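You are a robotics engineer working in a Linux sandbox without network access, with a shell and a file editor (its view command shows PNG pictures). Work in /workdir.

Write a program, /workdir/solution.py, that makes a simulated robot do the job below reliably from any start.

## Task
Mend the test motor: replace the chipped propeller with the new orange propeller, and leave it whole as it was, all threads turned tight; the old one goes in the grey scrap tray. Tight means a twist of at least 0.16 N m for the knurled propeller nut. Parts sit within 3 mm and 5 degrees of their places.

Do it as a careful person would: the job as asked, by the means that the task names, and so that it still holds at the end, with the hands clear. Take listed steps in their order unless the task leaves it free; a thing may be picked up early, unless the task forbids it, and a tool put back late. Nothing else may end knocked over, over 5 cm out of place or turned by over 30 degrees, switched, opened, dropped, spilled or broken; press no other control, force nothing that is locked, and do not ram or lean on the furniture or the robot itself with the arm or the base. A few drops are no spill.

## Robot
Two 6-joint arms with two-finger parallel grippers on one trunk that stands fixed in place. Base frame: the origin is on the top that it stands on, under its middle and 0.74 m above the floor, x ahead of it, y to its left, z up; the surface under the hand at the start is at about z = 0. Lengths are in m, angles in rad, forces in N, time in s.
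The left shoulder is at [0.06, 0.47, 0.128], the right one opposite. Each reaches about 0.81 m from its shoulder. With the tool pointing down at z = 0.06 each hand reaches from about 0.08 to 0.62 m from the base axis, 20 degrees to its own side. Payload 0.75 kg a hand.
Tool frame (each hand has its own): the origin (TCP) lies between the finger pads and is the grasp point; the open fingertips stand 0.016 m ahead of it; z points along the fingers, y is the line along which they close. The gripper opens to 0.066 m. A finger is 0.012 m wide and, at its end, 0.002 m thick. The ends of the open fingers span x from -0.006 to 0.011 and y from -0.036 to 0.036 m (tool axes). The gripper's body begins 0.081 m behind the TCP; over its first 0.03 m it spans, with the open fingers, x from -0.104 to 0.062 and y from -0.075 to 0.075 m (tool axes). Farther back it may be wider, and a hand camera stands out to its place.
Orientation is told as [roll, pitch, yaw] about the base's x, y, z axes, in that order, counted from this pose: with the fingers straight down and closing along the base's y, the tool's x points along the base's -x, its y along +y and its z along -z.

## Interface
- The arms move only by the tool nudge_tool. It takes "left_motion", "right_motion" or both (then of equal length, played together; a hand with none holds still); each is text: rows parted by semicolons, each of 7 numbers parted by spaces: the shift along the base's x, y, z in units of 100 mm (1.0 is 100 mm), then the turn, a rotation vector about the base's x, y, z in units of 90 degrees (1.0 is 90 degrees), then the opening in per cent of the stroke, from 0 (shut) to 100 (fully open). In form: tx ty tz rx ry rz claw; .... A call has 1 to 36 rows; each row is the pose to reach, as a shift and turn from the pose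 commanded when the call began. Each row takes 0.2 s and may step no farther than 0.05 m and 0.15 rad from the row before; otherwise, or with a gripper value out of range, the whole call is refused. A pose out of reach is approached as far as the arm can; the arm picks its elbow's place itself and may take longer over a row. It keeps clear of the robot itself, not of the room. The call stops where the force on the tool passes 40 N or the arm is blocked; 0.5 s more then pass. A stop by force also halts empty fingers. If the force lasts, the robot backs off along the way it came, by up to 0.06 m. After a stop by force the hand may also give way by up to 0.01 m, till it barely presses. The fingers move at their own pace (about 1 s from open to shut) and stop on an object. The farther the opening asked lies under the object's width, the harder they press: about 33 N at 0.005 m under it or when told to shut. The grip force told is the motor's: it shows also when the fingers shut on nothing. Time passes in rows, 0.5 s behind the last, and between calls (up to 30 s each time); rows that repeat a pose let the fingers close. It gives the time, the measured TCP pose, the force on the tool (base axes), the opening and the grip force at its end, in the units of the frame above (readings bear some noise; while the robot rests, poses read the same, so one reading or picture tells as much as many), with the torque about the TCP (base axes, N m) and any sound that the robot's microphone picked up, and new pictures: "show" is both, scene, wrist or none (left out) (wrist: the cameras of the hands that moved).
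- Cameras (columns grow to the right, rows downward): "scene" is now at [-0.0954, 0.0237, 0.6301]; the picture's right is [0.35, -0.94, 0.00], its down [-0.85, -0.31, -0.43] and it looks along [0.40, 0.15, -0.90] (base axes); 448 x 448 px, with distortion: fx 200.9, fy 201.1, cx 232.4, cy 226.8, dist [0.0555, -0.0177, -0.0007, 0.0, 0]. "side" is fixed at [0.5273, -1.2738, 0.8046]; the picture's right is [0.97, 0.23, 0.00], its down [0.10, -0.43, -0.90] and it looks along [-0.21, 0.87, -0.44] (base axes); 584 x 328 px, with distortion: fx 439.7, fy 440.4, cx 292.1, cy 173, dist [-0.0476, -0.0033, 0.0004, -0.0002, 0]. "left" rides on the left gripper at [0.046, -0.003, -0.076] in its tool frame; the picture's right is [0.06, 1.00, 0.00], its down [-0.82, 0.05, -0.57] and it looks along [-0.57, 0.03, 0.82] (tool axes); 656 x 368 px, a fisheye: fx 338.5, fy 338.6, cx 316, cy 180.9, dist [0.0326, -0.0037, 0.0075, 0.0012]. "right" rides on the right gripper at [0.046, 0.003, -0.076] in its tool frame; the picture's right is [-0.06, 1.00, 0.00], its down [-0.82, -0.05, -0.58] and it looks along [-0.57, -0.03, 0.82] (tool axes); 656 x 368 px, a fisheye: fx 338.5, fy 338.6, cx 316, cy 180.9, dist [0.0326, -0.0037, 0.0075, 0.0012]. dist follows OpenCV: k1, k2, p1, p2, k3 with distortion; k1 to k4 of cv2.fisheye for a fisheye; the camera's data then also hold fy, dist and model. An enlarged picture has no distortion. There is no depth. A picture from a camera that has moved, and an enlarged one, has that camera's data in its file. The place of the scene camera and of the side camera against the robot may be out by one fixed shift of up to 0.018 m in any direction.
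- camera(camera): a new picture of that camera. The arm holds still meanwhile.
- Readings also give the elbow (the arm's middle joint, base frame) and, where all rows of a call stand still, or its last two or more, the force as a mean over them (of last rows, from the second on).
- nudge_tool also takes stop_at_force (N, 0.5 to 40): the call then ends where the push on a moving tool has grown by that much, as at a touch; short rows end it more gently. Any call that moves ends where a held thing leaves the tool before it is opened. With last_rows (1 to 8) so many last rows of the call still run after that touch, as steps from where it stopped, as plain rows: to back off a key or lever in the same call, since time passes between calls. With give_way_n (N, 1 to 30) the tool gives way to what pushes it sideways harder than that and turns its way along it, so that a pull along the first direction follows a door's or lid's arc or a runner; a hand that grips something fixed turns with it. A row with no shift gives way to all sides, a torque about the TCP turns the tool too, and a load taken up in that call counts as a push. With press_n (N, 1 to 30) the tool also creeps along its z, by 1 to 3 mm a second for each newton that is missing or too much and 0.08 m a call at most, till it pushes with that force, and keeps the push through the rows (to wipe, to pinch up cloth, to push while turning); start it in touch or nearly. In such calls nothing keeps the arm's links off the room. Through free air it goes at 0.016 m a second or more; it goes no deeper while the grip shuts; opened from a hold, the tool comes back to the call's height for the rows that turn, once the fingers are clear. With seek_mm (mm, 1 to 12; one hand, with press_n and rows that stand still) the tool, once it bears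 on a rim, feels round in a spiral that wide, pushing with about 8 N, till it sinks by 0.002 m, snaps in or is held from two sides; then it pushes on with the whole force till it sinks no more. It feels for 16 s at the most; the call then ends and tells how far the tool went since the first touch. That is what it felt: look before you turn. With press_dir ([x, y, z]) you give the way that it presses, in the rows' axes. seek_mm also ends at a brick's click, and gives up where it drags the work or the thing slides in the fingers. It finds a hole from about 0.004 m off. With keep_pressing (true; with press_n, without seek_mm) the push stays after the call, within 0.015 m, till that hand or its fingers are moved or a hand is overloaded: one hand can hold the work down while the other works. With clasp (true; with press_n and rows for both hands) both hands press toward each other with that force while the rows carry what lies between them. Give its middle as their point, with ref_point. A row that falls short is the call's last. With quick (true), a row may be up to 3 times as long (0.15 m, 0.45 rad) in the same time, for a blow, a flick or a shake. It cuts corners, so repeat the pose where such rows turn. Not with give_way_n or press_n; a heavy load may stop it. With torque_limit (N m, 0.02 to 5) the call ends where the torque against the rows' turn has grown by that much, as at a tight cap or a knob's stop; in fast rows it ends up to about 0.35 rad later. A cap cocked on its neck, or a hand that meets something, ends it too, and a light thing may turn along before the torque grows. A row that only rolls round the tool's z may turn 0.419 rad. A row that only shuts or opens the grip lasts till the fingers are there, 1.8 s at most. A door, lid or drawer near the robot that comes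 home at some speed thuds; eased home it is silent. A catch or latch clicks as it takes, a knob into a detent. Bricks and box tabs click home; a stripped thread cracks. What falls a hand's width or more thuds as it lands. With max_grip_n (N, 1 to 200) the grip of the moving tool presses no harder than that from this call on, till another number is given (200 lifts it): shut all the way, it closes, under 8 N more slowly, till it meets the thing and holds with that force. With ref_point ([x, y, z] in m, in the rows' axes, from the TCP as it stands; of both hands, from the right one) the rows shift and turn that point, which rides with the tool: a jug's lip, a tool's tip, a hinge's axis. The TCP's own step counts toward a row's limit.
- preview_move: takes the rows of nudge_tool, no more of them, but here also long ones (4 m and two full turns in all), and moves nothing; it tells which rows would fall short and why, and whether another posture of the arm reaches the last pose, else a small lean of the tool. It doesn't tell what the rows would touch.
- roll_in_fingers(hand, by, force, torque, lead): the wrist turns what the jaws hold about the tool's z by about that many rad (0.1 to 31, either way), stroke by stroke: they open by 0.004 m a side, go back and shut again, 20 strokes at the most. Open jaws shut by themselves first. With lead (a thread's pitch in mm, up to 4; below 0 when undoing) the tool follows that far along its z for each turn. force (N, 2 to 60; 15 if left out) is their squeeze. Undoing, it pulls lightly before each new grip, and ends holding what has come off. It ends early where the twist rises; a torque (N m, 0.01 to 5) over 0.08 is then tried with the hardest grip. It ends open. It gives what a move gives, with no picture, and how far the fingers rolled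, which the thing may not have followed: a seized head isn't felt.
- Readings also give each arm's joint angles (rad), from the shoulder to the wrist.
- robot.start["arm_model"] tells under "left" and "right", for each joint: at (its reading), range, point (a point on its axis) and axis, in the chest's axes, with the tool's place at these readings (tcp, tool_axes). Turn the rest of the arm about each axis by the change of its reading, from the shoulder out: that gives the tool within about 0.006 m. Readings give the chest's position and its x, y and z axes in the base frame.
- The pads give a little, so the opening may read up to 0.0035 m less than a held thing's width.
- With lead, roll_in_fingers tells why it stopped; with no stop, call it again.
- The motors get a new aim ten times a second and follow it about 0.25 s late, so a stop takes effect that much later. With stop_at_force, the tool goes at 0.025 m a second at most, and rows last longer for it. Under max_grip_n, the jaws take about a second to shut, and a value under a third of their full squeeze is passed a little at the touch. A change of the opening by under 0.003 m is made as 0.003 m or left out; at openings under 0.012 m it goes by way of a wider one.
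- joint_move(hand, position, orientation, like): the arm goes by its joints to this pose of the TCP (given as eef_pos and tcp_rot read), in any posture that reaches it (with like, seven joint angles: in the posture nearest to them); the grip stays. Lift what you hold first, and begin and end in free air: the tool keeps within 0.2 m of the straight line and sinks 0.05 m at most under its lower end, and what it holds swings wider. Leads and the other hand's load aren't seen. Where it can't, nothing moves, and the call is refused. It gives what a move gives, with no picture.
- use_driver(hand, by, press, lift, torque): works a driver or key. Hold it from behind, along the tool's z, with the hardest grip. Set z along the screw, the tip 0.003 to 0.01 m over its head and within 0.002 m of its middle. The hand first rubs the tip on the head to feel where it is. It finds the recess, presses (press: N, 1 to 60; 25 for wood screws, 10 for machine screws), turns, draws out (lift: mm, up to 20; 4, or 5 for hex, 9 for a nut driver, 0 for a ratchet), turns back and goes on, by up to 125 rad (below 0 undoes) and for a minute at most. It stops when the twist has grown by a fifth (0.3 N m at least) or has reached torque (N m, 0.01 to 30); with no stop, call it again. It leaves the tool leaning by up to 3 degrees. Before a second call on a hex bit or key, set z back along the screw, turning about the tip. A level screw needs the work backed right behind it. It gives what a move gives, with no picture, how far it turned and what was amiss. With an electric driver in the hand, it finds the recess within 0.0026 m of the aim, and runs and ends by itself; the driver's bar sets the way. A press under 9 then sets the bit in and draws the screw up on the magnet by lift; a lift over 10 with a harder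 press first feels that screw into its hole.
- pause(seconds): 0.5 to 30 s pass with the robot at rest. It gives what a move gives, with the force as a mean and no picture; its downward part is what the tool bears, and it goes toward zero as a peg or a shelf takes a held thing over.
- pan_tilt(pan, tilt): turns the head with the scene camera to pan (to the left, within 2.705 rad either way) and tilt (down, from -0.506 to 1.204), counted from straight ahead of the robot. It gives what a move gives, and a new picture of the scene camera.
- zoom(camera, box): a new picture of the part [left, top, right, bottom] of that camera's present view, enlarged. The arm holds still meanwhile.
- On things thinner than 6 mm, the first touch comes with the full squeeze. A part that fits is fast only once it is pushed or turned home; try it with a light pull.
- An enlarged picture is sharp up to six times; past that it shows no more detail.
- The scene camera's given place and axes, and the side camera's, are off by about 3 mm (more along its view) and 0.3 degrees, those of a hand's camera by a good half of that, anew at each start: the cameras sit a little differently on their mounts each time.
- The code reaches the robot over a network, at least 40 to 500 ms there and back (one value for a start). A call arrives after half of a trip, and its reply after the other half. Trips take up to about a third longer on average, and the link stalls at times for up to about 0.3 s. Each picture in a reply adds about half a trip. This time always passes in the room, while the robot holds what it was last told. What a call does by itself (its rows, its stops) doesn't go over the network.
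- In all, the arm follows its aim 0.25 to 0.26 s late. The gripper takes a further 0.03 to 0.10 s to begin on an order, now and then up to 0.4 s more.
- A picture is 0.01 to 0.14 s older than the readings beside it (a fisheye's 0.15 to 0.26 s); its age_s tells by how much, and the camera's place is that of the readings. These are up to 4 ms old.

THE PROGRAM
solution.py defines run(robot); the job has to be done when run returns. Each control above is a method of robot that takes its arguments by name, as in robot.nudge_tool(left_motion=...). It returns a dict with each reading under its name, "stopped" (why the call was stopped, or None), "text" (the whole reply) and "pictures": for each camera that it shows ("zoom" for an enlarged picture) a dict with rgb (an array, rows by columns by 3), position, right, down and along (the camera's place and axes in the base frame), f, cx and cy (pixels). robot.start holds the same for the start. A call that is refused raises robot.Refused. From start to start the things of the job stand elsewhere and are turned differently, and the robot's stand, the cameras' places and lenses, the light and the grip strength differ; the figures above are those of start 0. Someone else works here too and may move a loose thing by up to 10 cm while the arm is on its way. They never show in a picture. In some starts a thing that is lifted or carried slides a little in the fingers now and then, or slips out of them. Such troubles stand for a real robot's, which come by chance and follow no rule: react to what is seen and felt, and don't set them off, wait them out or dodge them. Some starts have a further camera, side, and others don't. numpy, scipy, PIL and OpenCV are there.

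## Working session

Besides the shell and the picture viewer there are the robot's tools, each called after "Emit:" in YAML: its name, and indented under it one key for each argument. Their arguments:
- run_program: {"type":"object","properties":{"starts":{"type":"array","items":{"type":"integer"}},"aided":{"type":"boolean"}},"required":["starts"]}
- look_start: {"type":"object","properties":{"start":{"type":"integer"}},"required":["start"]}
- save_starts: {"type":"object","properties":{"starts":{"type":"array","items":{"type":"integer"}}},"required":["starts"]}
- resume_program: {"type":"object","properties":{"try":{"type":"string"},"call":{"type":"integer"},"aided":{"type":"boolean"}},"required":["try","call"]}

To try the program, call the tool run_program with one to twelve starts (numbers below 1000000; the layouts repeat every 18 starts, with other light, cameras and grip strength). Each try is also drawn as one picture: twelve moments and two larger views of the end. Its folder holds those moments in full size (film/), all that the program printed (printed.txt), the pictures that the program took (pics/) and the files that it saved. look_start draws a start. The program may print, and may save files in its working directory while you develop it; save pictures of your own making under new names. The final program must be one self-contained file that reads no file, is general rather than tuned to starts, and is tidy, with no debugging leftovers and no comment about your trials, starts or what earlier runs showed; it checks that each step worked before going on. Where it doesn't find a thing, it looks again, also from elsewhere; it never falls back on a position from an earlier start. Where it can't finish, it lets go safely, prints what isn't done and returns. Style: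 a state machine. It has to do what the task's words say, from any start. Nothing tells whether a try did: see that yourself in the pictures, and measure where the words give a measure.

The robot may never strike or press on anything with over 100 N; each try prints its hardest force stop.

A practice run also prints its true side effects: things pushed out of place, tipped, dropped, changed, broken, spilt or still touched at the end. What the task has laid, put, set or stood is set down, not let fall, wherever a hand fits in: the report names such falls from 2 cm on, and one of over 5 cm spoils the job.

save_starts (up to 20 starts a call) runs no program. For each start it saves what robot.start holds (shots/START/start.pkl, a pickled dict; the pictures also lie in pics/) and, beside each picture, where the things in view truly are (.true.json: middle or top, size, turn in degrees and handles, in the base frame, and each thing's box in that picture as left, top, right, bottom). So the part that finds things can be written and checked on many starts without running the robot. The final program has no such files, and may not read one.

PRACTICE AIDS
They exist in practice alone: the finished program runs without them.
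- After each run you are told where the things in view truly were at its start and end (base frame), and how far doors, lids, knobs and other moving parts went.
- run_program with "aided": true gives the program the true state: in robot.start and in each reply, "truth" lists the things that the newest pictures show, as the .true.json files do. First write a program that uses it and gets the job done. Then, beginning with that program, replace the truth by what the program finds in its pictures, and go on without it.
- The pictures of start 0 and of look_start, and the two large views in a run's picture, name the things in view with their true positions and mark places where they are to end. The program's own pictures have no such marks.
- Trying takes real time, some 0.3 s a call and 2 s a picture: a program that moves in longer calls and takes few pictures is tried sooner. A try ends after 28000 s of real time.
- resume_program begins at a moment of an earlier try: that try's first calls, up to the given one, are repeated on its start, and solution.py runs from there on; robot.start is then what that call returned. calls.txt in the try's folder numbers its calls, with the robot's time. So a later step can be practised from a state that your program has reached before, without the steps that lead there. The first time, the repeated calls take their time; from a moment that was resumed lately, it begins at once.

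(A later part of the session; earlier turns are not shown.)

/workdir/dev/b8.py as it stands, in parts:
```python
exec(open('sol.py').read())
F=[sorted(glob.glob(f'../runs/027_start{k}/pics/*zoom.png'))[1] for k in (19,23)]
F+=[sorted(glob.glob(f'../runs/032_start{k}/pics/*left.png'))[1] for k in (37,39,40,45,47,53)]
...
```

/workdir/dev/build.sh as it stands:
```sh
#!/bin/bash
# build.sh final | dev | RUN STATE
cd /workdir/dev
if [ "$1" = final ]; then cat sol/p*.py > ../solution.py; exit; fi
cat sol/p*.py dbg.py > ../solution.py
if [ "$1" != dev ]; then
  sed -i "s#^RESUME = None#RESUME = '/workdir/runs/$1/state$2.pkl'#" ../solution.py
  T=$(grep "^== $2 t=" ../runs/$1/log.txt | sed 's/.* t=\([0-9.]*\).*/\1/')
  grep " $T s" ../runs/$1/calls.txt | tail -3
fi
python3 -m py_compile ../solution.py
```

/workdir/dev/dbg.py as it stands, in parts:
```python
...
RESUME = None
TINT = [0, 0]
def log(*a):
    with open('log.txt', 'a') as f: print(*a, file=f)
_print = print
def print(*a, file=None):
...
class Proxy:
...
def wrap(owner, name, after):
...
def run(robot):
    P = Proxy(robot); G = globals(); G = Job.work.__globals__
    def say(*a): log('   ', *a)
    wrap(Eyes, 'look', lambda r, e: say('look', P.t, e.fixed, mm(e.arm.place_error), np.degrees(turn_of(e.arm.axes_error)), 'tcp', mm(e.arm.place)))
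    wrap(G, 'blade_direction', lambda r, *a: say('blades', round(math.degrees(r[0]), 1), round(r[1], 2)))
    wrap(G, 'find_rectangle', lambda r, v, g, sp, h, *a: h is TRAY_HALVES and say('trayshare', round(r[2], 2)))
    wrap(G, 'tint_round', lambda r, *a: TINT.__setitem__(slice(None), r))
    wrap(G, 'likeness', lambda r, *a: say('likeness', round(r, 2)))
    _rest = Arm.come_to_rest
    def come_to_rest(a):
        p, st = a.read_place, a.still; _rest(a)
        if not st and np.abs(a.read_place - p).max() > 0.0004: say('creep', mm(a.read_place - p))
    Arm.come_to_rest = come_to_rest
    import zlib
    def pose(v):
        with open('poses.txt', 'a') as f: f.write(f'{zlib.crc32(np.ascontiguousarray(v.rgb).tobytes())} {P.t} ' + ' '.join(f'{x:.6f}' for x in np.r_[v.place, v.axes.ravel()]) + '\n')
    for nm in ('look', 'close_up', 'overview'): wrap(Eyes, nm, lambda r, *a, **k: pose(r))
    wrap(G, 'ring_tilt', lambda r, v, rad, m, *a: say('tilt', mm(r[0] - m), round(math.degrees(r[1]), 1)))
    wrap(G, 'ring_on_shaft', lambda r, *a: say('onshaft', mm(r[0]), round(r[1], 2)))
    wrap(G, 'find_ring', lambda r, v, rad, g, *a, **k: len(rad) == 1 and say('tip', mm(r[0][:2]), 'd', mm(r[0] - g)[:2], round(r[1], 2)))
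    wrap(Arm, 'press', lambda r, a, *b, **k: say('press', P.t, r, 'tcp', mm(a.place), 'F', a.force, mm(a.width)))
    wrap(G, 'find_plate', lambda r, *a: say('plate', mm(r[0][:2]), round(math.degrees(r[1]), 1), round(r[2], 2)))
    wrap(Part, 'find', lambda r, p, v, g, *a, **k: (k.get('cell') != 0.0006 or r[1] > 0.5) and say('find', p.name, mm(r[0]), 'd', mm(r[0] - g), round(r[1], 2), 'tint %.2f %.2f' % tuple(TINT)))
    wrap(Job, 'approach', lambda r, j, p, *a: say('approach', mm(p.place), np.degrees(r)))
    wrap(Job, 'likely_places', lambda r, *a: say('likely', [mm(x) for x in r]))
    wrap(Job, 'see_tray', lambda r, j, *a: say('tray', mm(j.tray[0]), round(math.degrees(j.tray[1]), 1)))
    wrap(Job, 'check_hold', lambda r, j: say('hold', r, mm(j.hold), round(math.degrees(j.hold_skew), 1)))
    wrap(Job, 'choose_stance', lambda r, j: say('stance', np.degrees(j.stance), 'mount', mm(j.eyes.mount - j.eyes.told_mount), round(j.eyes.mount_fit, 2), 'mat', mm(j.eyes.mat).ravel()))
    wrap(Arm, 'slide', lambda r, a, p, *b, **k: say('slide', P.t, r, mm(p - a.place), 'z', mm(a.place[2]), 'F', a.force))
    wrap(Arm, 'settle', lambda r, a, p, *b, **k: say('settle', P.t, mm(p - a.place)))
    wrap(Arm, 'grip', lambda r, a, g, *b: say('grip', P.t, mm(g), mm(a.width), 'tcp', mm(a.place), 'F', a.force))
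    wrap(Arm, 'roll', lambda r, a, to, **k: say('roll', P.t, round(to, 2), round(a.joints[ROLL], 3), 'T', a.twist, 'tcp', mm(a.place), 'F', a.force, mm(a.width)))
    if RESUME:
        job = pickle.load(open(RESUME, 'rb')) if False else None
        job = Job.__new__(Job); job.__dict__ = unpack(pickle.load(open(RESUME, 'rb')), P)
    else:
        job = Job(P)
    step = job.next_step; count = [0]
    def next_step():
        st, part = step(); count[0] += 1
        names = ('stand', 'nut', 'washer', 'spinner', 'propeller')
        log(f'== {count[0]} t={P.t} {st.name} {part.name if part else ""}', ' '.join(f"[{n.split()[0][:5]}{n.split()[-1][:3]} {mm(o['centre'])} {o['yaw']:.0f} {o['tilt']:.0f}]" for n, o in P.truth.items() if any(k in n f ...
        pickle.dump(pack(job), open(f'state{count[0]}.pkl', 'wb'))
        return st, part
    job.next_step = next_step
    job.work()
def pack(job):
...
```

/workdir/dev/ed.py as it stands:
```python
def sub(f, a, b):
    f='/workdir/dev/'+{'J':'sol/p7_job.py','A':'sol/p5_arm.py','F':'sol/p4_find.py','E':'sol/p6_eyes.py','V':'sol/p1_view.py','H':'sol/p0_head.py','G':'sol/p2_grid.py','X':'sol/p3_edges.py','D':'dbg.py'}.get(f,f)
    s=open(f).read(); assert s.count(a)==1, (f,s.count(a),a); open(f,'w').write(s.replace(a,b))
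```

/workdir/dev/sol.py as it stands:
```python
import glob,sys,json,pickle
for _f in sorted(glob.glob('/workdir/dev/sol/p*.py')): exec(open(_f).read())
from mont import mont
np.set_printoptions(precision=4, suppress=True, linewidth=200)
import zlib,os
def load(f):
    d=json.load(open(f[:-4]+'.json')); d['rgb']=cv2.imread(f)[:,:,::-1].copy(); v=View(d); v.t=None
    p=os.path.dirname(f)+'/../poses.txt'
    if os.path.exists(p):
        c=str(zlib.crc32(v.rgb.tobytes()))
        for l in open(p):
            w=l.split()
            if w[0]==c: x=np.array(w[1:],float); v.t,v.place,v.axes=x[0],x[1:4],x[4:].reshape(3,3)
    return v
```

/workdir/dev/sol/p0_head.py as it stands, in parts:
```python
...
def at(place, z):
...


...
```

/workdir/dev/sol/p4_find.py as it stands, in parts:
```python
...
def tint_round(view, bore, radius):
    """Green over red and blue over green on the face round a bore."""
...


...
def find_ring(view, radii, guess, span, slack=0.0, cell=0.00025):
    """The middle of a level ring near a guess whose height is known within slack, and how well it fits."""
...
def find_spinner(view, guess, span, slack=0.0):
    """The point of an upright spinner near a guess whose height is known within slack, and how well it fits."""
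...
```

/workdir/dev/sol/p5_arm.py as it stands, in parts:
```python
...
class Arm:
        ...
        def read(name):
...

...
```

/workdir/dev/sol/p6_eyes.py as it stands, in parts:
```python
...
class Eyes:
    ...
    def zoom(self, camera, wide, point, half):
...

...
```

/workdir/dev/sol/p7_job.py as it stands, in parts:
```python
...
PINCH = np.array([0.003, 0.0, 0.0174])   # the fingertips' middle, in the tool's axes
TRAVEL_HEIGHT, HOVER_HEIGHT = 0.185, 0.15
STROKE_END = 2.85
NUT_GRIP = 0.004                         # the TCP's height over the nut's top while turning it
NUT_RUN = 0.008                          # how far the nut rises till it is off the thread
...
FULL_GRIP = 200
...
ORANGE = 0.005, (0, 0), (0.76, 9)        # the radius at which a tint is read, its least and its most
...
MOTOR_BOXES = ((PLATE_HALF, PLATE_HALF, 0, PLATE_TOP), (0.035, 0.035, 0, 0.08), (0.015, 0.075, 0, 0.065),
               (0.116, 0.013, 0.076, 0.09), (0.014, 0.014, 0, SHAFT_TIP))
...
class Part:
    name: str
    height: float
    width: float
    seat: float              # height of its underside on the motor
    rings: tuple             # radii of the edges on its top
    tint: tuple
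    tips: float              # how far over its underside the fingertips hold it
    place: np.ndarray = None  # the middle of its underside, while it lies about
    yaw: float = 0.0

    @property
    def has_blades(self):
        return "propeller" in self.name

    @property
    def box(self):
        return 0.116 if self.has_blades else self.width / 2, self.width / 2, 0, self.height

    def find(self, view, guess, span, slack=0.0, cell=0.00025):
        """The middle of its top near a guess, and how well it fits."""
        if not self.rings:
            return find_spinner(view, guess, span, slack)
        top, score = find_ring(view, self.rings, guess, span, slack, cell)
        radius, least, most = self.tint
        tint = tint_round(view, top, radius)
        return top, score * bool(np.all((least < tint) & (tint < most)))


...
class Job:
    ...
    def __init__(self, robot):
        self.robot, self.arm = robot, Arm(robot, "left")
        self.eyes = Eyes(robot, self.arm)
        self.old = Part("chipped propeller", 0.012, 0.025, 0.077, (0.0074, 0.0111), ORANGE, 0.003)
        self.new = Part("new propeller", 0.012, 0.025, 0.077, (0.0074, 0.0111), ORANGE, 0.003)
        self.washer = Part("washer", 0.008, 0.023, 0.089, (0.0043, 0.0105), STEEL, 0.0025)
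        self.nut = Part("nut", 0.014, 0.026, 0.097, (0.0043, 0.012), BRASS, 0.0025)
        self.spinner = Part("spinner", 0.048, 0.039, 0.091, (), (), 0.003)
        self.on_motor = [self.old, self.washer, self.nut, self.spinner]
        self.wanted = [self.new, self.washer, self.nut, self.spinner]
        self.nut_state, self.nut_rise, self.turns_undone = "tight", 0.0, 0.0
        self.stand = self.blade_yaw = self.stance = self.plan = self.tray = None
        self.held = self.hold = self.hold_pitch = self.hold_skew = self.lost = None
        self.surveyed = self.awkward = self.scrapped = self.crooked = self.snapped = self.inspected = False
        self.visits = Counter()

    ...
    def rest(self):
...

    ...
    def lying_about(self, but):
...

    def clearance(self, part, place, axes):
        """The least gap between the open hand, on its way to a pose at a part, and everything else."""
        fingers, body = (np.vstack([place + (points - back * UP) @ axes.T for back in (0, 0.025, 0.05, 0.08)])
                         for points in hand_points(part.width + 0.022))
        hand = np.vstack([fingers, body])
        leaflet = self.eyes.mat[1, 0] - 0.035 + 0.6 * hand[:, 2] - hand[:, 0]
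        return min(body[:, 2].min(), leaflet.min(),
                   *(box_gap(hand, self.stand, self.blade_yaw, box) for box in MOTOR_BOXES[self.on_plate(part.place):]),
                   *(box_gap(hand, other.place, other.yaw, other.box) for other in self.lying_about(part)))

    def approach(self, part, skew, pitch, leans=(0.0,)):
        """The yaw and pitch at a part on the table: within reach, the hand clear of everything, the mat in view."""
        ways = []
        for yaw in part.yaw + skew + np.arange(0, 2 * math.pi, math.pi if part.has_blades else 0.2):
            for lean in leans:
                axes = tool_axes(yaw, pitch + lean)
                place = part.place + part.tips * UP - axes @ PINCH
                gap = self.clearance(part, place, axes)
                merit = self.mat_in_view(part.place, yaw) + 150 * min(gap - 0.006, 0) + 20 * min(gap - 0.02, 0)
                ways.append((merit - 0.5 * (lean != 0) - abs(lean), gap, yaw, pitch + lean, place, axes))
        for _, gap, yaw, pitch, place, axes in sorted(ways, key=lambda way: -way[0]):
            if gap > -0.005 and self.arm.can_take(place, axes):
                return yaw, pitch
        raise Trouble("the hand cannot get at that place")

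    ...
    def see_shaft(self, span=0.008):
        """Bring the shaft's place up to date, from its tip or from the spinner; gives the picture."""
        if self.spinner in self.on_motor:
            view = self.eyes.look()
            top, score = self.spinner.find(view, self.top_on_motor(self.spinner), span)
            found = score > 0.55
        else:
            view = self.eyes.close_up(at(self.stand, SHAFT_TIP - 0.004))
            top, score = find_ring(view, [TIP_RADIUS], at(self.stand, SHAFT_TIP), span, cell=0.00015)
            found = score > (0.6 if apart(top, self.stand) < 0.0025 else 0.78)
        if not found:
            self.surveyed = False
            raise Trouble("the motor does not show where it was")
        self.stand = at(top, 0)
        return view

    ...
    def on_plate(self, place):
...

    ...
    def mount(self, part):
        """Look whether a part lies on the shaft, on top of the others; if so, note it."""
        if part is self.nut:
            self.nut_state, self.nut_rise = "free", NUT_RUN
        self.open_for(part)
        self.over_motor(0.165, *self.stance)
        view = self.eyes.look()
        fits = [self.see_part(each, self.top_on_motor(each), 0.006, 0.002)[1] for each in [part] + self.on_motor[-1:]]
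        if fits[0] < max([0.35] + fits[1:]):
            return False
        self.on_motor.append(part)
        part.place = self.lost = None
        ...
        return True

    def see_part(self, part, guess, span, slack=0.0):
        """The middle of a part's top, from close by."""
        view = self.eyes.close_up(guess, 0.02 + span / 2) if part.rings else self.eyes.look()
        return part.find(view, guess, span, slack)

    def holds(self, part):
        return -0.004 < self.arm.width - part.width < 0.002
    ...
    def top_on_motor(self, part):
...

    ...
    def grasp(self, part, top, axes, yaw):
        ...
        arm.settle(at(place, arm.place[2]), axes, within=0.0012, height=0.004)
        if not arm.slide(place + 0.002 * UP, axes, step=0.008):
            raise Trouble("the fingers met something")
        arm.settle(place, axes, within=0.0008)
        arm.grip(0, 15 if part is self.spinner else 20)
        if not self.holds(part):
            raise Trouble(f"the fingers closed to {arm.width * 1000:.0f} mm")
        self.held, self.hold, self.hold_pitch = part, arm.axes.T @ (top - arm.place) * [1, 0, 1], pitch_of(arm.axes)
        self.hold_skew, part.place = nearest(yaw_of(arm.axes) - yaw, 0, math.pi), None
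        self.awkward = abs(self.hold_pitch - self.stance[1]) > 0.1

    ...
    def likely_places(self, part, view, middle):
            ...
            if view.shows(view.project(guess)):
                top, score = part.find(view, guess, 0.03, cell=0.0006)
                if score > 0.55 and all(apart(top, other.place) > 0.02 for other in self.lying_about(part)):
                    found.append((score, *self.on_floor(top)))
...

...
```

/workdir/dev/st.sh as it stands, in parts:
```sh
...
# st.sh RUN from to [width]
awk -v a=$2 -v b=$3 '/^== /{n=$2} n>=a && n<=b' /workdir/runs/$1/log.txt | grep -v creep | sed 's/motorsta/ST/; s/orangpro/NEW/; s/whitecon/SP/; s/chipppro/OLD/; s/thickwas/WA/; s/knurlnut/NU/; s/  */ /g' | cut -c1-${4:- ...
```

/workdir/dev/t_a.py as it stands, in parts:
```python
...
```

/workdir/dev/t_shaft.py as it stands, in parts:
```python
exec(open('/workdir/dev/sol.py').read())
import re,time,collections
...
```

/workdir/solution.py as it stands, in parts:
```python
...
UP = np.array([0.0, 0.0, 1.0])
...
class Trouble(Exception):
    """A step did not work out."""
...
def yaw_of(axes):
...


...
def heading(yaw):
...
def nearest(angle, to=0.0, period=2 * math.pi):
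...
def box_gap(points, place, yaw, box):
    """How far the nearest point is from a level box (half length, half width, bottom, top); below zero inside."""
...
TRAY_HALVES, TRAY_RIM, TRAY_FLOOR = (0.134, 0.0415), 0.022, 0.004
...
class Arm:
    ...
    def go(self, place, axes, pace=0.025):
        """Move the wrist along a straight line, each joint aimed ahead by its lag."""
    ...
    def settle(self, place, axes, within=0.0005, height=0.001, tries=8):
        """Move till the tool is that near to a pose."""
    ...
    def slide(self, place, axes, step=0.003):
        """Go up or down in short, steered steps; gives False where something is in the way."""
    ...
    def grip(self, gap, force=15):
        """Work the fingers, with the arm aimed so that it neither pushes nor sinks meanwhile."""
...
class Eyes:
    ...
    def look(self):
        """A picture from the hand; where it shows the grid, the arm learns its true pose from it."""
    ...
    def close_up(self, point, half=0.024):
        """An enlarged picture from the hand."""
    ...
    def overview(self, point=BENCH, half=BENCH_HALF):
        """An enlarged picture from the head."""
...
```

```bash
cd /workdir; sed -i "s/pt=w\[4\]/pt=(w+[''])[4]/" dev/t_a.py; python3 dev/t_a.py
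```

```text
('chipped', 'INSPECT', '', 1) 23 score [0.97 0.97 0.97 0.98 0.99] g/r 0.54 0.74 b/g 0.6 0.7
('chipped', 'SCRAP', 'chipped', 1) 23 score [0.65 0.74 0.77 0.95 0.98] g/r 0.37 0.48 b/g 0.29 0.51
('chipped', 'SCRAP', 'chipped', 2) 23 score [0.98 0.98 0.98 0.99 0.99] g/r 0.44 0.55 b/g 0.48 0.68
('new', 'PICK_UP', 'new', 1) 25 score [0.96 0.96 0.96 0.97 0.98] g/r 0.47 0.62 b/g 0.37 0.74
('new', 'PICK_UP', 'new', 2) 25 score [0.   0.98 0.98 0.99 0.99] g/r 0.39 1.39 b/g 0.11 0.85
('new', 'PUT_ON', 'new', 1) 23 score [0.96 0.96 0.97 0.99 0.99] g/r 0.36 0.61 b/g 0.15 0.82
('new', 'PUT_ON', 'new', 2) 23 score [0.96 0.96 0.97 0.98 0.99] g/r 0.38 0.63 b/g 0.16 0.81
('new', 'PUT_ON', 'new', 3) 23 score [0.75 0.76 0.76 0.78 0.87] g/r 0.4 0.74 b/g 0.23 0.8
('new', 'PUT_ON', 'washer', 4) 23 score [0. 0. 0. 0. 0.] g/r 0.79 1.03 b/g 0.81 1.07
('nut', 'PICK_UP', 'nut', 1) 26 score [0.   0.97 0.97 0.98 0.98] g/r 0.75 1.0 b/g 0.35 0.66
('nut', 'PICK_UP', 'nut', 2) 25 score [0.85 0.87 0.88 0.94 0.98] g/r 0.67 0.84 b/g 0.21 0.37
('nut', 'PUT_ON', 'nut', 1) 23 score [0.74 0.79 0.79 0.83 0.94] g/r 0.61 0.83 b/g 0.2 0.4
('nut', 'PUT_ON', 'nut', 2) 23 score [0.71 0.76 0.77 0.8  0.94] g/r 0.57 0.85 b/g 0.18 0.42
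('nut', 'PUT_ON', 'nut', 3) 23 score [0.85 0.85 0.86 0.89 0.92] g/r 0.63 0.84 b/g 0.23 0.43
('nut', 'PUT_ON', 'spinner', 1) 23 score [0. 0. 0. 0. 0.] g/r 0.79 0.99 b/g 0.77 0.91
('nut', 'SEARCH', 'nut', 0) 24 score [0.   0.   0.   0.92 0.98] g/r 0.6 1.01 b/g 0.29 1.04
('nut', 'SET_ASIDE', 'nut', 1) 23 score [0.81 0.85 0.85 0.9  0.93] g/r 0.68 0.78 b/g 0.19 0.36
('washer', 'PICK_UP', 'washer', 1) 25 score [0.95 0.96 0.96 0.97 0.98] g/r 0.95 1.02 b/g 0.93 1.05
('washer', 'PICK_UP', 'washer', 2) 25 score [0.11 0.15 0.86 0.95 0.98] g/r 0.79 1.38 b/g 0.75 1.01
('washer', 'PUT_ON', 'nut', 4) 23 score [0.  0.  0.  0.  0.3] g/r 0.59 0.95 b/g 0.21 0.65
('washer', 'PUT_ON', 'washer', 1) 23 score [0.   0.72 0.75 0.81 0.95] g/r 0.77 1.02 b/g 0.69 1.02
('washer', 'PUT_ON', 'washer', 2) 23 score [0.67 0.67 0.68 0.81 0.96] g/r 0.79 1.01 b/g 0.69 1.03
('washer', 'PUT_ON', 'washer', 3) 23 score [0.44 0.48 0.51 0.62 0.75] g/r 0.8 1.04 b/g 0.82 1.07
('washer', 'SEARCH', 'nut', 0) 10 score [0.6  0.61 0.63 0.64 0.66] g/r 1.0 1.01 b/g 1.04 1.05
('washer', 'SEARCH', 'washer', 0) 10 score [0.55 0.56 0.95 0.96 0.97] g/r 0.78 1.0 b/g 0.71 1.03
('washer', 'SET_ASIDE', 'washer', 1) 23 score [0.   0.77 0.78 0.89 0.96] g/r 0.75 1.01 b/g 0.73 1.02
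```

```bash
cd /workdir/dev; python3 - <<'E'
from ed import sub
sub('J','''ORANGE = 0.005, (0, 0), (0.76, 9)        # the radius at which a tint is read, its least and its most
BRASS = 0.007, (0.55, 0), (9, 0.58)
STEEL = 0.007, (0.78, 0.6), (9, 9)
''','''ORANGE = 0.005, (0, 0), (0.77, 9)        # the radius at which a tint is read, its least and its most
BRASS = 0.007, (0.55, 0), (9, 0.62)
STEEL = 0.007, (0.72, 0.62), (9, 9)
''')
sub('J','''        if not self.rings:
            return find_spinner(view, guess, span, slack)
        top, score = find_ring(view, self.rings, guess, span, slack, cell)
        radius, least, most = self.tint
        tint = tint_round(view, top, radius)
        return top, score * bool(np.all((least < tint) & (tint < most)))
''','''        if not self.rings:
            return find_spinner(view, guess, span, slack)
        return find_ring(view, self.rings, guess, span, slack, cell)

    def recognise(self, view, guess, span, slack=0.0, cell=0.00025):
        """The same, but a thing of another colour fits less well."""
        top, score = self.find(view, guess, span, slack, cell)
        if self.tint:
            radius, least, most = self.tint
            tint = tint_round(view, top, radius)
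            score *= 1 if np.all((least < tint) & (tint < most)) else 0.65
        return top, score
''')
E
cat > t_a.py <<'E'
exec(open('/workdir/dev/sol.py').read())
import re,collections
old=Part("p", 0.012, 0.025, 0.077, (0.0074, 0.0111), ORANGE, 0.003)
washer = Part("washer", 0.008, 0.023, 0.089, (0.0043, 0.0105), STEEL, 0.0025)
nut = Part("nut", 0.014, 0.026, 0.097+0.008, (0.0043, 0.012), BRASS, 0.0025)
res=collections.defaultdict(list)
for r in sorted(glob.glob('../runs/04[23]_*')):
    L=open(r+'/log.txt').read().split('\n')
    V=collections.defaultdict(list)
    for f in sorted(glob.glob(r+'/pics/*zoom.png')):
        v=load(f)
        if v.t is not None: V[v.t].append(v)
    st=None
    for l in L:
        w=l.split()
        if not w: continue
        if w[0]=='==':
            if st in (('PUT_ON','new'),('PUT_ON','washer'),('PUT_ON','nut')) and V[t]:
                v=V[t][0]
                sc=[]
                for p in (old,washer,nut):
                    g=at(tip,p.seat+p.height); sc+= [p.find(v,g,0.006,0.002)[1],p.recognise(v,g,0.006,0.002)[1]]
                res[st].append(sc)
            st=tuple(w[3:5])
        if w[0]=='look': t=float(w[1])
        if w[0]=='tip': tip=np.array(re.findall(r'[-\d.]+',l),float)[:2]/1000
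for k,a in res.items():
    a=np.array(a); print(k,len(a)); print(' min',a.min(0).round(2)); print(' max',a.max(0).round(2))
    i={'new':1,'washer':3,'nut':5}[k[1]]
    print(' margins',[round((a[:,i]-a[:,j]).min(),2) for j in (1,3,5)])
E
python3 t_a.py
```

```text
('PUT_ON', 'new') 23
 min [0.75 0.75 0.56 0.37 0.32 0.21]
 max [0.87 0.87 0.73 0.73 0.48 0.31]
 margins [np.float64(0.0), np.float64(0.09), np.float64(0.49)]
('PUT_ON', 'washer') 23
 min [0.32 0.21 0.44 0.44 0.32 0.21]
 max [0.59 0.38 0.75 0.75 0.53 0.35]
 margins [np.float64(0.22), np.float64(0.0), np.float64(0.19)]
('PUT_ON', 'nut') 23
 min [0.2  0.13 0.22 0.15 0.84 0.84]
 max [0.32 0.31 0.43 0.29 0.92 0.92]
 margins [np.float64(0.55), np.float64(0.6), np.float64(0.0)]
```

```bash
cd /workdir/dev; python3 - <<'E'
from ed import sub
sub('J','''        fits = [self.see_part(each, self.top_on_motor(each), 0.006, 0.002)[1] for each in [part] + self.on_motor[-1:]]
        if fits[0] < max([0.35] + fits[1:]):
            return False
''','''        close = self.eyes.close_up(self.top_on_motor(part))
        fit, *fit_without = (each.recognise(close if each.rings else view, self.top_on_motor(each), 0.006, 0.002)[1]
                             for each in [part] + self.on_motor[-1:])
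        if fit < max(fit_without, default=0.6):
            return False
''')
sub('J','''    def see_part(self, part, guess, span, slack=0.0):
        """The middle of a part's top, from close by."""
        view = self.eyes.close_up(guess, 0.02 + span / 2) if part.rings else self.eyes.look()
        return part.find(view, guess, span, slack)

''','')
sub('J','''            self.eyes.look()
            top, score = self.see_part(part, top, 0.008, 0.0 if self.eyes.fixed else 0.004)
''','''            view = self.eyes.look()
            close = self.eyes.close_up(top) if part.rings else view
            top, score = part.find(close, top, 0.008, 0.0 if self.eyes.fixed else 0.004)
''')
sub('J','''                top, score = part.find(view, guess, 0.03, cell=0.0006)
                if score > 0.55 and all(''','''                top, score = part.recognise(view, guess, 0.03, cell=0.0006)
                if score > 0.55 and all(''')
sub('J','''    def clearance(self, part, place, axes):
''','''    def obstacles(self, part):
        """The place, yaw and size of boxes round all that is in the way to a part."""
        middle, along = at(self.tray[0], 0), self.tray[1]
        walls = [(middle + TRAY_HALVES[k % 2] * heading(along + k * math.pi / 2), along + k * math.pi / 2,
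                  (0.002, TRAY_HALVES[1 - k % 2], 0, TRAY_RIM)) for k in range(4)]
        motor = [(self.stand, self.blade_yaw, box) for box in MOTOR_BOXES[self.on_plate(part.place):]]
        return walls + motor + [(other.place, other.yaw, other.box) for other in self.lying_about(part)]

    def clearance(self, part, place, axes):
''')
sub('J','''        return min(body[:, 2].min(), leaflet.min(),
                   *(box_gap(hand, self.stand, self.blade_yaw, box) for box in MOTOR_BOXES[self.on_plate(part.place):]),
                   *(box_gap(hand, other.place, other.yaw, other.box) for other in self.lying_about(part)))
''','''        return min(body[:, 2].min(), leaflet.min(), *(box_gap(hand, *box) for box in self.obstacles(part)))
''')
sub('J','''                ways.append((merit - 0.5 * (lean != 0) - abs(lean), gap, yaw, pitch + lean, place, axes))
''','''                merit -= 0.5 * (lean != 0) + abs(lean) + sum(2 * math.cos(yaw - balked) ** 2 for balked in part.balked)
                ways.append((merit, gap, yaw, pitch + lean, place, axes))
''')
sub('J','''    yaw: float = 0.0

''','''    yaw: float = 0.0
    balked: tuple = ()       # yaws at which the fingers met something beside it

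''')
sub('J','''        if not arm.slide(place + 0.002 * UP, axes, step=0.008):
            raise Trouble("the fingers met something")
        arm.settle(place, axes, within=0.0008)
        arm.grip(0, 15 if part is self.spinner else 20)
''','''        if not arm.slide(place + 0.002 * UP, axes, step=0.008):
            part.balked += (yaw_of(axes),)
            raise Trouble("the fingers met something")
        arm.settle(place, axes, within=0.0008)
        arm.grip(0, part.squeeze)
''')
sub('J','''part.place = nearest(yaw_of(arm.axes) - yaw, 0, math.pi), None
''','''part.place, part.balked = nearest(yaw_of(arm.axes) - yaw, 0, math.pi), None, ()
''')
sub('J','''    tips: float              # how far over its underside the fingertips hold it
''','''    squeeze: float           # the grip's force while it is carried
''')
import re
f='sol/p7_job.py'; s=open(f).read()
s=s.replace('ORANGE, 0.003)','ORANGE, 20)').replace('STEEL, 0.0025)','STEEL, 20)').replace('BRASS, 0.0025)','BRASS, FULL_GRIP)').replace('(), (), 0.003)','(), (), 15)')
s=s.replace('part.tips','TIPS_HEIGHT').replace('''TRAVEL_HEIGHT, HOVER_HEIGHT = 0.185, 0.15
''','''TRAVEL_HEIGHT, HOVER_HEIGHT = 0.185, 0.15
TIPS_HEIGHT = 0.0027                     # how far over a part's underside the fingertips hold it
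''')
open(f,'w').write(s)
sub('D','''    wrap(Job, 'approach\'''','''    wrap(Part, 'recognise', lambda r, p, v, g, *a, **k: (k.get('cell') != 0.0006 or r[1] > 0.5) and say('recog', p.name, round(r[1], 2), 'tint %.2f %.2f' % tuple(TINT)))
    wrap(Job, 'approach\'''')
sub('D',''', round(r[1], 2), 'tint %.2f %.2f' % tuple(TINT)))
    wrap(Part, 'recog''',''', round(r[1], 2)))
    wrap(Part, 'recog''')
sub('D','''    step = job.next_step; count = [0]
''','''    step = job.next_step; count = [0]
    if os.path.exists('/workdir/dev/fault.py') or FAULT: exec(FAULT, G, dict(job=job, P=P, say=say))
''')
sub('D','''    if os.path.exists('/workdir/dev/fault.py') or FAULT: exec(FAULT, G, dict(job=job, P=P, say=say))
''','''    if FAULT: exec(FAULT, dict(G, job=job, P=P, say=say))
''')
sub('D','TINT = [0, 0]\n','TINT = [0, 0]\nFAULT = None\n')
E
cat >> build.sh <<'E'
if [ -n "$FAULT" ]; then python3 - <<'P'
import os
s=open('/workdir/solution.py').read()
open('/workdir/solution.py','w').write(s.replace('FAULT = None','FAULT = '+repr(open(os.environ['FAULT']).read())))
P
fi
E
cat > f_drop.py <<'E'
import random, time
rnd = random.Random(int(abs(P.start['left_eef_pos'][0]) * 1e6))
_sa = job.set_aside
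done = []
def set_aside(part):
    if part is job.nut and not done:
        done.append(1)
        h = rnd.uniform(0.15, 0.185)
        job.arm.go(at(job.arm.place, h), job.arm.axes, pace=0.015)
        say('DROP at', h)
        job.arm.grip(0.03)
        P.pause(seconds=3)
        job.arm.grip(0)
    return _sa(part)
job.set_aside = set_aside
_to = job.take_off
def take_off(part):
    if part is job.washer:
        job.rest(); job.eyes.overview()
        raise SystemExit
    return _to(part)
job.take_off = take_off
E
sed -i 's/^    job.work()$/    try: job.work()\n    except SystemExit: pass/' dbg.py
FAULT=/workdir/dev/f_drop.py ./build.sh dev; grep -n "FAULT" ../solution.py | cut -c1-100
```

```text
1652:FAULT = "import random, time\nrnd = random.Random(int(abs(P.start['left_eef_pos'][0]) * 1e6))\n
1721:    if FAULT: exec(FAULT, dict(G, job=job, P=P, say=say))
```

Emit:
run_program:
  starts: [123,124,125,126,127,128,129,130]
  aided: true

```text
start 123: the program crashed; ended at 0 s after 0 calls; force stops 0; side effects: none; picture: runs/044_start123/film.png
truly, at the start (base frame, m): motor test stand middle [0.382, 0.099, 0.061], turned -67.0 degrees; orange propeller middle [0.33, 0.285, 0.006], turned 151.0 degrees; white spinner cone middle [0.382, 0.099, 0.115], turned -67.0 degrees; chipped propeller middle [0.379, 0.108, 0.083], turned -67.0 degrees; scrap top [0.263, -0.123, 0.004], turned -76.0 degrees; grey scrap tray middle [0.263, -0.123, 0.011], turned -76.0 degrees; yellow supply lead middle [0.316, -0.251, 0.003]; leaflet middle [0.618, 0.097, 0.133], turned -86.0 degrees; yellow plug middle [0.355, -0.29, 0.006], turned -90.0 degrees; white plug middle [0.374, -0.343, 0.006], turned -90.0 degrees; white lead middle [0.279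, -0.395, 0.002]
truly, at the end (base frame, m): motor test stand middle [0.382, 0.099, 0.061], turned -67.0 degrees; orange propeller middle [0.33, 0.285, 0.006], turned 151.0 degrees; white spinner cone middle [0.382, 0.099, 0.115], turned -67.0 degrees; chipped propeller middle [0.379, 0.108, 0.083], turned -67.0 degrees; scrap top [0.263, -0.123, 0.004], turned -76.0 degrees; grey scrap tray middle [0.263, -0.123, 0.011], turned -76.0 degrees; yellow supply lead middle [0.316, -0.251, 0.003]; leaflet middle [0.618, 0.097, 0.133], turned -86.0 degrees; yellow plug middle [0.355, -0.29, 0.006], turned -90.0 degrees; white plug middle [0.374, -0.343, 0.006], turned -90.0 degrees; white lead middle [0.279, -0.395, 0.002]
Traceback (most recent call last):
  File "solution.py", line 1729, in run
    try: job.work()
         ~~~~~~~~^^
  File "solution.py", line 1040, in work
    state, part = self.next_step()
                  ~~~~~~~~~~~~~~^^
  File "solution.py", line 1726, in next_step
    pickle.dump(pack(job), open(f'state{count[0]}.pkl', 'wb'))
    ~~~~~~~~~~~^^^^^^^^^^^^^^^^^^^^^^^^^^^^^^^^^^^^^^^^^^^^^^^
_pickle.PicklingError: Can't pickle <function set_aside at 0x7fe74a7362a0>: import of module '<run_path>' failed

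start 124: the program crashed; ended at 0 s after 0 calls; force stops 0; side effects: none; picture: runs/044_start124/film.png
truly, at the start (base frame, m): motor test stand middle [0.348, 0.085, 0.061], turned -90.0 degrees; orange propeller middle [0.346, 0.27, 0.006], turned 148.0 degrees; white spinner cone middle [0.348, 0.085, 0.115], turned -90.0 degrees; chipped propeller middle [0.348, 0.094, 0.083], turned -90.0 degrees; scrap top [0.265, -0.099, 0.004], turned -92.0 degrees; grey scrap tray middle [0.265, -0.099, 0.011], turned -92.0 degrees; yellow supply lead middle [0.316, -0.251, 0.003]; yellow plug middle [0.355, -0.29, 0.006], turned -90.0 degrees; leaflet middle [0.612, 0.149, 0.133], turned -93.0 degrees; white plug middle [0.374, -0.343, 0.006], turned -90.0 degrees
truly, at the end (base frame, m): motor test stand middle [0.348, 0.085, 0.061], turned -90.0 degrees; orange propeller middle [0.346, 0.27, 0.006], turned 148.0 degrees; white spinner cone middle [0.348, 0.085, 0.115], turned -90.0 degrees; chipped propeller middle [0.348, 0.094, 0.083], turned -90.0 degrees; scrap top [0.265, -0.099, 0.004], turned -92.0 degrees; grey scrap tray middle [0.265, -0.099, 0.011], turned -92.0 degrees; yellow supply lead middle [0.316, -0.251, 0.003]; yellow plug middle [0.355, -0.29, 0.006], turned -90.0 degrees; leaflet middle [0.612, 0.149, 0.133], turned -93.0 degrees; white plug middle [0.374, -0.343, 0.006], turned -90.0 degrees
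Traceback (most recent call last):
  File "solution.py", line 1729, in run
    try: job.work()
         ~~~~~~~~^^
  File "solution.py", line 1040, in work
    state, part = self.next_step()
                  ~~~~~~~~~~~~~~^^
  File "solution.py", line 1726, in next_step
    pickle.dump(pack(job), open(f'state{count[0]}.pkl', 'wb'))
    ~~~~~~~~~~~^^^^^^^^^^^^^^^^^^^^^^^^^^^^^^^^^^^^^^^^^^^^^^^
_pickle.PicklingError: Can't pickle <function set_aside at 0x7f163f45a2a0>: import of module '<run_path>' failed

start 125: the program crashed; ended at 0 s after 0 calls; force stops 0; side effects: none; picture: runs/044_start125/film.png
truly, at the start (base frame, m): motor test stand middle [0.265, 0.255, 0.061], turned -146.0 degrees; orange propeller middle [0.412, 0.281, 0.006], turned 99.0 degrees; white spinner cone middle [0.265, 0.255, 0.115], turned -146.0 degrees; chipped propeller middle [0.273, 0.26, 0.083], turned -146.0 degrees; scrap top [0.342, 0.029, 0.004], turned -102.0 degrees; purple hard-case pack middle [0.472, -0.525, 0.028], turned -90.0 degrees; red plug middle [0.378, -0.393, 0.006], turned -90.0 degrees; white plug middle [0.374, -0.347, 0.006], turned -90.0 degrees; white lead middle [0.279, -0.295, 0.002]; white plug middle [0.374, -0.243, 0.006], turned -90.0 degrees; yellow plug middle [0.355, -0.19, 0.006], turned -90.0 degrees; yellow supply lead middle [0.316, -0.151, 0.003]; green receiver battery middle [0.358, -0.85, 0.015], turned -6.0 degrees; leaflet middle [0.617, 0.147, 0.133], turned -90.0 degrees; grey scrap tray middle [0.342, 0.029, 0.011], turned -102.0 degrees
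truly, at the end (base frame, m): motor test stand middle [0.265, 0.255, 0.061], turned -146.0 degrees; orange propeller middle [0.412, 0.281, 0.006], turned 99.0 degrees; white spinner cone middle [0.265, 0.255, 0.115], turned -146.0 degrees; chipped propeller middle [0.273, 0.26, 0.083], turned -146.0 degrees; scrap top [0.342, 0.029, 0.004], turned -102.0 degrees; purple hard-case pack middle [0.472, -0.525, 0.028], turned -90.0 degrees; red plug middle [0.378, -0.393, 0.006], turned -90.0 degrees; white plug middle [0.374, -0.347, 0.006], turned -90.0 degrees; white lead middle [0.279, -0.295, 0.002]; white plug middle [0.374, -0.243, 0.006], turned -90.0 degrees; yellow plug middle [0.355, -0.19, 0.006], turned -90.0 degrees; yellow supply lead middle [0.316, -0.151, 0.003]; green receiver battery middle [0.358, -0.85, 0.015], turned -6.0 degrees; leaflet middle [0.617, 0.147, 0.133], turned -90.0 degrees; grey scrap tray middle [0.342, 0.029, 0.011], turned -102.0 degrees
Traceback (most recent call last):
  File "solution.py", line 1729, in run
    try: job.work()
         ~~~~~~~~^^
  File "solution.py", line 1040, in work
    state, part = self.next_step()
                  ~~~~~~~~~~~~~~^^
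  File "solution.py", line 1726, in next_step
    pickle.dump(pack(job), open(f'state{count[0]}.pkl', 'wb'))
    ~~~~~~~~~~~^^^^^^^^^^^^^^^^^^^^^^^^^^^^^^^^^^^^^^^^^^^^^^^
_pickle.PicklingError: Can't pickle <function set_aside at 0x7fe3efd362a0>: import of module '<run_path>' failed

start 126: the program crashed; ended at 0 s after 0 calls; force stops 0; side effects: none; picture: runs/044_start126/film.png
truly, at the start (base frame, m): motor test stand middle [0.325, 0.084, 0.061], turned -130.0 degrees; orange propeller middle [0.293, 0.359, 0.006], turned -160.0 degrees; white spinner cone middle [0.325, 0.084, 0.115], turned -130.0 degrees; chipped propeller middle [0.331, 0.091, 0.083], turned -130.0 degrees; scrap top [0.219, -0.121, 0.004], turned -94.0 degrees; grey scrap tray middle [0.219, -0.121, 0.011], turned -94.0 degrees; leaflet middle [0.573, 0.117, 0.133], turned -95.0 degrees; yellow supply lead middle [0.266, -0.251, 0.003]; yellow plug middle [0.305, -0.29, 0.006], turned -90.0 degrees; white plug middle [0.324, -0.343, 0.006], turned -90.0 degrees; white lead middle [0.229, -0.395, 0.002]
truly, at the end (base frame, m): motor test stand middle [0.325, 0.084, 0.061], turned -130.0 degrees; orange propeller middle [0.293, 0.359, 0.006], turned -160.0 degrees; white spinner cone middle [0.325, 0.084, 0.115], turned -130.0 degrees; chipped propeller middle [0.331, 0.091, 0.083], turned -130.0 degrees; scrap top [0.219, -0.121, 0.004], turned -94.0 degrees; grey scrap tray middle [0.219, -0.121, 0.011], turned -94.0 degrees; leaflet middle [0.573, 0.117, 0.133], turned -95.0 degrees; yellow supply lead middle [0.266, -0.251, 0.003]; yellow plug middle [0.305, -0.29, 0.006], turned -90.0 degrees; white plug middle [0.324, -0.343, 0.006], turned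 -90.0 degrees; white lead middle [0.229, -0.395, 0.002]
Traceback (most recent call last):
  File "solution.py", line 1729, in run
    try: job.work()
         ~~~~~~~~^^
  File "solution.py", line 1040, in work
    state, part = self.next_step()
                  ~~~~~~~~~~~~~~^^
  File "solution.py", line 1726, in next_step
    pickle.dump(pack(job), open(f'state{count[0]}.pkl', 'wb'))
    ~~~~~~~~~~~^^^^^^^^^^^^^^^^^^^^^^^^^^^^^^^^^^^^^^^^^^^^^^^
_pickle.PicklingError: Can't pickle <function set_aside at 0x7fcf184e22a0>: import of module '<run_path>' failed

start 127: the program crashed; ended at 0 s after 0 calls; force stops 0; side effects: none; picture: runs/044_start127/film.png
truly, at the start (base frame, m): motor test stand middle [0.273, 0.125, 0.061], turned -114.0 degrees; orange propeller middle [0.361, 0.307, 0.006], turned -30.0 degrees; white spinner cone middle [0.273, 0.125, 0.115], turned -114.0 degrees; chipped propeller middle [0.277, 0.134, 0.083], turned -114.0 degrees; scrap top [0.241, -0.099, 0.004], turned -62.0 degrees; red plug middle [0.378, -0.493, 0.006], turned -90.0 degrees; white plug middle [0.374, -0.447, 0.006], turned -90.0 degrees; white plug middle [0.374, -0.343, 0.006], turned -90.0 degrees; purple hard-case pack middle [0.472, -0.625, 0.028], turned -90.0 degrees; white lead middle [0.279, -0.395, 0.002]; yellow plug middle [0.355, -0.29, 0.006], turned -90.0 degrees; yellow supply lead middle [0.316, -0.251, 0.003]
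truly, at the end (base frame, m): motor test stand middle [0.273, 0.125, 0.061], turned -114.0 degrees; orange propeller middle [0.361, 0.307, 0.006], turned -30.0 degrees; white spinner cone middle [0.273, 0.125, 0.115], turned -114.0 degrees; chipped propeller middle [0.277, 0.134, 0.083], turned -114.0 degrees; scrap top [0.241, -0.099, 0.004], turned -62.0 degrees; red plug middle [0.378, -0.493, 0.006], turned -90.0 degrees; white plug middle [0.374, -0.447, 0.006], turned -90.0 degrees; white plug middle [0.374, -0.343, 0.006], turned -90.0 degrees; purple hard-case pack middle [0.472, -0.625, 0.028], turned -90.0 degrees; white lead middle [0.279, -0.395, 0.002]; yellow plug middle [0.355, -0.29, 0.006], turned -90.0 degrees; yellow supply lead middle [0.316, -0.251, 0.003]
Traceback (most recent call last):
  File "solution.py", line 1729, in run
    try: job.work()
         ~~~~~~~~^^
  File "solution.py", line 1040, in work
    state, part = self.next_step()
                  ~~~~~~~~~~~~~~^^
  File "solution.py", line 1726, in next_step
    pickle.dump(pack(job), open(f'state{count[0]}.pkl', 'wb'))
    ~~~~~~~~~~~^^^^^^^^^^^^^^^^^^^^^^^^^^^^^^^^^^^^^^^^^^^^^^^
_pickle.PicklingError: Can't pickle <function set_aside at 0x7f0298a462a0>: import of module '<run_path>' failed

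start 128: the program crashed; ended at 0 s after 0 calls; force stops 0; side effects: none; picture: runs/044_start128/film.png
truly, at the start (base frame, m): motor test stand middle [0.376, 0.106, 0.061], turned -44.0 degrees; orange propeller middle [0.288, 0.234, 0.006], turned 177.0 degrees; white spinner cone middle [0.376, 0.106, 0.115], turned -44.0 degrees; chipped propeller middle [0.369, 0.113, 0.083], turned -44.0 degrees; scrap top [0.215, -0.078, 0.004], turned -105.0 degrees; purple hard-case pack middle [0.422, -0.575, 0.028], turned -90.0 degrees; red plug middle [0.328, -0.443, 0.006], turned -90.0 degrees; white plug middle [0.324, -0.397, 0.006], turned -90.0 degrees; white plug middle [0.324, -0.293, 0.006], turned -90.0 degrees; white lead middle [0.229, -0.345, 0.002]; yellow plug middle [0.305, -0.24, 0.006], turned -90.0 degrees; leaflet middle [0.593, 0.125, 0.133], turned -91.0 degrees; yellow supply lead middle [0.266, -0.201, 0.003]
truly, at the end (base frame, m): motor test stand middle [0.376, 0.106, 0.061], turned -44.0 degrees; orange propeller middle [0.288, 0.234, 0.006], turned 177.0 degrees; white spinner cone middle [0.376, 0.106, 0.115], turned -44.0 degrees; chipped propeller middle [0.369, 0.113, 0.083], turned -44.0 degrees; scrap top [0.215, -0.078, 0.004], turned -105.0 degrees; purple hard-case pack middle [0.422, -0.575, 0.028], turned -90.0 degrees; red plug middle [0.328, -0.443, 0.006], turned -90.0 degrees; white plug middle [0.324, -0.397, 0.006], turned -90.0 degrees; white plug middle [0.324, -0.293, 0.006], turned -90.0 degrees; white lead middle [0.229, -0.345, 0.002]; yellow plug middle [0.305, -0.24, 0.006], turned -90.0 degrees; leaflet middle [0.593, 0.125, 0.133], turned -91.0 degrees; yellow supply lead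 middle [0.266, -0.201, 0.003]
Traceback (most recent call last):
  File "solution.py", line 1729, in run
    try: job.work()
         ~~~~~~~~^^
  File "solution.py", line 1040, in work
    state, part = self.next_step()
                  ~~~~~~~~~~~~~~^^
  File "solution.py", line 1726, in next_step
    pickle.dump(pack(job), open(f'state{count[0]}.pkl', 'wb'))
    ~~~~~~~~~~~^^^^^^^^^^^^^^^^^^^^^^^^^^^^^^^^^^^^^^^^^^^^^^^
_pickle.PicklingError: Can't pickle <function set_aside at 0x7f617ef322a0>: import of module '<run_path>' failed

start 129: the program crashed; ended at 0 s after 0 calls; force stops 0; side effects: none; picture: runs/044_start129/film.png
truly, at the start (base frame, m): motor test stand middle [0.255, 0.153, 0.061], turned -86.0 degrees; orange propeller middle [0.361, 0.317, 0.006], turned 153.0 degrees; white spinner cone middle [0.255, 0.153, 0.115], turned -86.0 degrees; chipped propeller middle [0.254, 0.163, 0.083], turned -86.0 degrees; scrap top [0.226, -0.038, 0.004], turned -87.0 degrees; white plug middle [0.324, -0.447, 0.006], turned -90.0 degrees; red plug middle [0.328, -0.493, 0.006], turned -90.0 degrees; purple hard-case pack middle [0.422, -0.625, 0.028], turned -90.0 degrees; white plug middle [0.324, -0.343, 0.006], turned -90.0 degrees; white lead middle [0.229, -0.395, 0.002]; yellow plug middle [0.305, -0.29, 0.006], turned -90.0 degrees; yellow supply lead middle [0.266, -0.251, 0.003]
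truly, at the end (base frame, m): motor test stand middle [0.255, 0.153, 0.061], turned -86.0 degrees; orange propeller middle [0.361, 0.317, 0.006], turned 153.0 degrees; white spinner cone middle [0.255, 0.153, 0.115], turned -86.0 degrees; chipped propeller middle [0.254, 0.163, 0.083], turned -86.0 degrees; scrap top [0.226, -0.038, 0.004], turned -87.0 degrees; white plug middle [0.324, -0.447, 0.006], turned -90.0 degrees; red plug middle [0.328, -0.493, 0.006], turned -90.0 degrees; purple hard-case pack middle [0.422, -0.625, 0.028], turned -90.0 degrees; white plug middle [0.324, -0.343, 0.006], turned -90.0 degrees; white lead middle [0.229, -0.395, 0.002]; yellow plug middle [0.305, -0.29, 0.006], turned -90.0 degrees; yellow supply lead middle [0.266, -0.251, 0.003]
Traceback (most recent call last):
  File "solution.py", line 1729, in run
    try: job.work()
         ~~~~~~~~^^
  File "solution.py", line 1040, in work
    state, part = self.next_step()
                  ~~~~~~~~~~~~~~^^
  File "solution.py", line 1726, in next_step
    pickle.dump(pack(job), open(f'state{count[0]}.pkl', 'wb'))
    ~~~~~~~~~~~^^^^^^^^^^^^^^^^^^^^^^^^^^^^^^^^^^^^^^^^^^^^^^^
_pickle.PicklingError: Can't pickle <function set_aside at 0x7f5f8533e2a0>: import of module '<run_path>' failed

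start 130: the program crashed; ended at 0 s after 0 calls; force stops 0; side effects: none; picture: runs/044_start130/film.png
truly, at the start (base frame, m): motor test stand middle [0.431, 0.086, 0.061], turned -88.0 degrees; orange propeller middle [0.457, 0.284, 0.006], turned -99.0 degrees; white spinner cone middle [0.431, 0.086, 0.115], turned -88.0 degrees; chipped propeller middle [0.431, 0.096, 0.083], turned -88.0 degrees; scrap top [0.287, -0.06, 0.004], turned -97.0 degrees; grey scrap tray middle [0.287, -0.06, 0.011], turned -97.0 degrees; yellow supply lead middle [0.316, -0.25, 0.003]; yellow plug middle [0.355, -0.29, 0.006], turned -90.0 degrees; leaflet middle [0.636, -0.004, 0.133], turned -87.0 degrees; white plug middle [0.375, -0.343, 0.006], turned -90.0 degrees; white lead middle [0.279, -0.395, 0.002]; white plug middle [0.375, -0.447, 0.006], turned -90.0 degrees
truly, at the end (base frame, m): motor test stand middle [0.431, 0.086, 0.061], turned -88.0 degrees; orange propeller middle [0.457, 0.284, 0.006], turned -99.0 degrees; white spinner cone middle [0.431, 0.086, 0.115], turned -88.0 degrees; chipped propeller middle [0.431, 0.096, 0.083], turned -88.0 degrees; scrap top [0.287, -0.06, 0.004], turned -97.0 degrees; grey scrap tray middle [0.287, -0.06, 0.011], turned -97.0 degrees; yellow supply lead middle [0.316, -0.25, 0.003]; yellow plug middle [0.355, -0.29, 0.006], turned -90.0 degrees; leaflet middle [0.636, -0.004, 0.133], turned -87.0 degrees; white plug middle [0.375, -0.343, 0.006], turned -90.0 degrees; white lead middle [0.279, -0.395, 0.002]; white plug middle [0.375, -0.447, 0.006], turned -90.0 degrees
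Traceback (most recent call last):
  File "solution.py", line 1729, in run
    try: job.work()
         ~~~~~~~~^^
  File "solution.py", line 1040, in work
    state, part = self.next_step()
                  ~~~~~~~~~~~~~~^^
  File "solution.py", line 1726, in next_step
    pickle.dump(pack(job), open(f'state{count[0]}.pkl', 'wb'))
    ~~~~~~~~~~~^^^^^^^^^^^^^^^^^^^^^^^^^^^^^^^^^^^^^^^^^^^^^^^
_pickle.PicklingError: Can't pickle <function set_aside at 0x7f7d57ce22a0>: import of module '<run_path>' failed
```

```bash
cd /workdir/dev; python3 - <<'E'
from ed import sub
sub('D',"if k not in ('robot', 'next_step', 'visits') and k not in parts}","if k not in ('robot', 'visits') and k not in parts and not callable(v)}")
E
FAULT=/workdir/dev/f_drop.py ./build.sh dev
```

```text
(no output)
```

Emit:
run_program:
  starts: [123]
  aided: true

```text
start 123: the program ran to its end; ended at 344 s after 195 calls; force stops 0; side effects: none; picture: runs/045_start123/film.png
truly, at the start (base frame, m): motor test stand middle [0.382, 0.099, 0.061], turned -67.0 degrees; orange propeller middle [0.33, 0.285, 0.006], turned 151.0 degrees; white spinner cone middle [0.382, 0.099, 0.115], turned -67.0 degrees; chipped propeller middle [0.379, 0.108, 0.083], turned -67.0 degrees; scrap top [0.263, -0.123, 0.004], turned -76.0 degrees; grey scrap tray middle [0.263, -0.123, 0.011], turned -76.0 degrees; yellow supply lead middle [0.316, -0.251, 0.003]; leaflet middle [0.618, 0.097, 0.133], turned -86.0 degrees; yellow plug middle [0.355, -0.29, 0.006], turned -90.0 degrees; white plug middle [0.374, -0.343, 0.006], turned -90.0 degrees; white lead middle [0.279, -0.395, 0.002]
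truly, at the end (base frame, m): motor test stand middle [0.382, 0.098, 0.061], turned -67.0 degrees; orange propeller middle [0.33, 0.285, 0.006], turned 151.0 degrees; thick washer middle [0.382, 0.098, 0.093], turned -67.0 degrees; knurled propeller nut middle [0.274, 0.07, 0.007], turned -164.0 degrees; white spinner cone middle [0.274, 0.218, 0.024], turned 164.0 degrees; chipped propeller middle [0.379, 0.107, 0.083], turned -67.0 degrees; scrap top [0.263, -0.123, 0.004], turned -76.0 degrees; white lead middle [0.279, -0.395, 0.002]; white plug middle [0.374, -0.447, 0.006], turned -90.0 degrees; red plug middle [0.378, -0.493, 0.006], turned -90.0 degrees; white plug middle [0.374, -0.343, 0.006], turned -90.0 degrees; yellow plug middle [0.355, -0.29, 0.006], turned -90.0 degrees; yellow supply lead middle [0.316, -0.251, 0.003]; purple hard-case pack middle [0.472, -0.625, 0.028], turned -90.0 degrees; grey scrap tray middle [0.263, -0.123, 0.011], turned -76.0 degrees
SET_ASIDE (nut): it is no longer in the fingers
```

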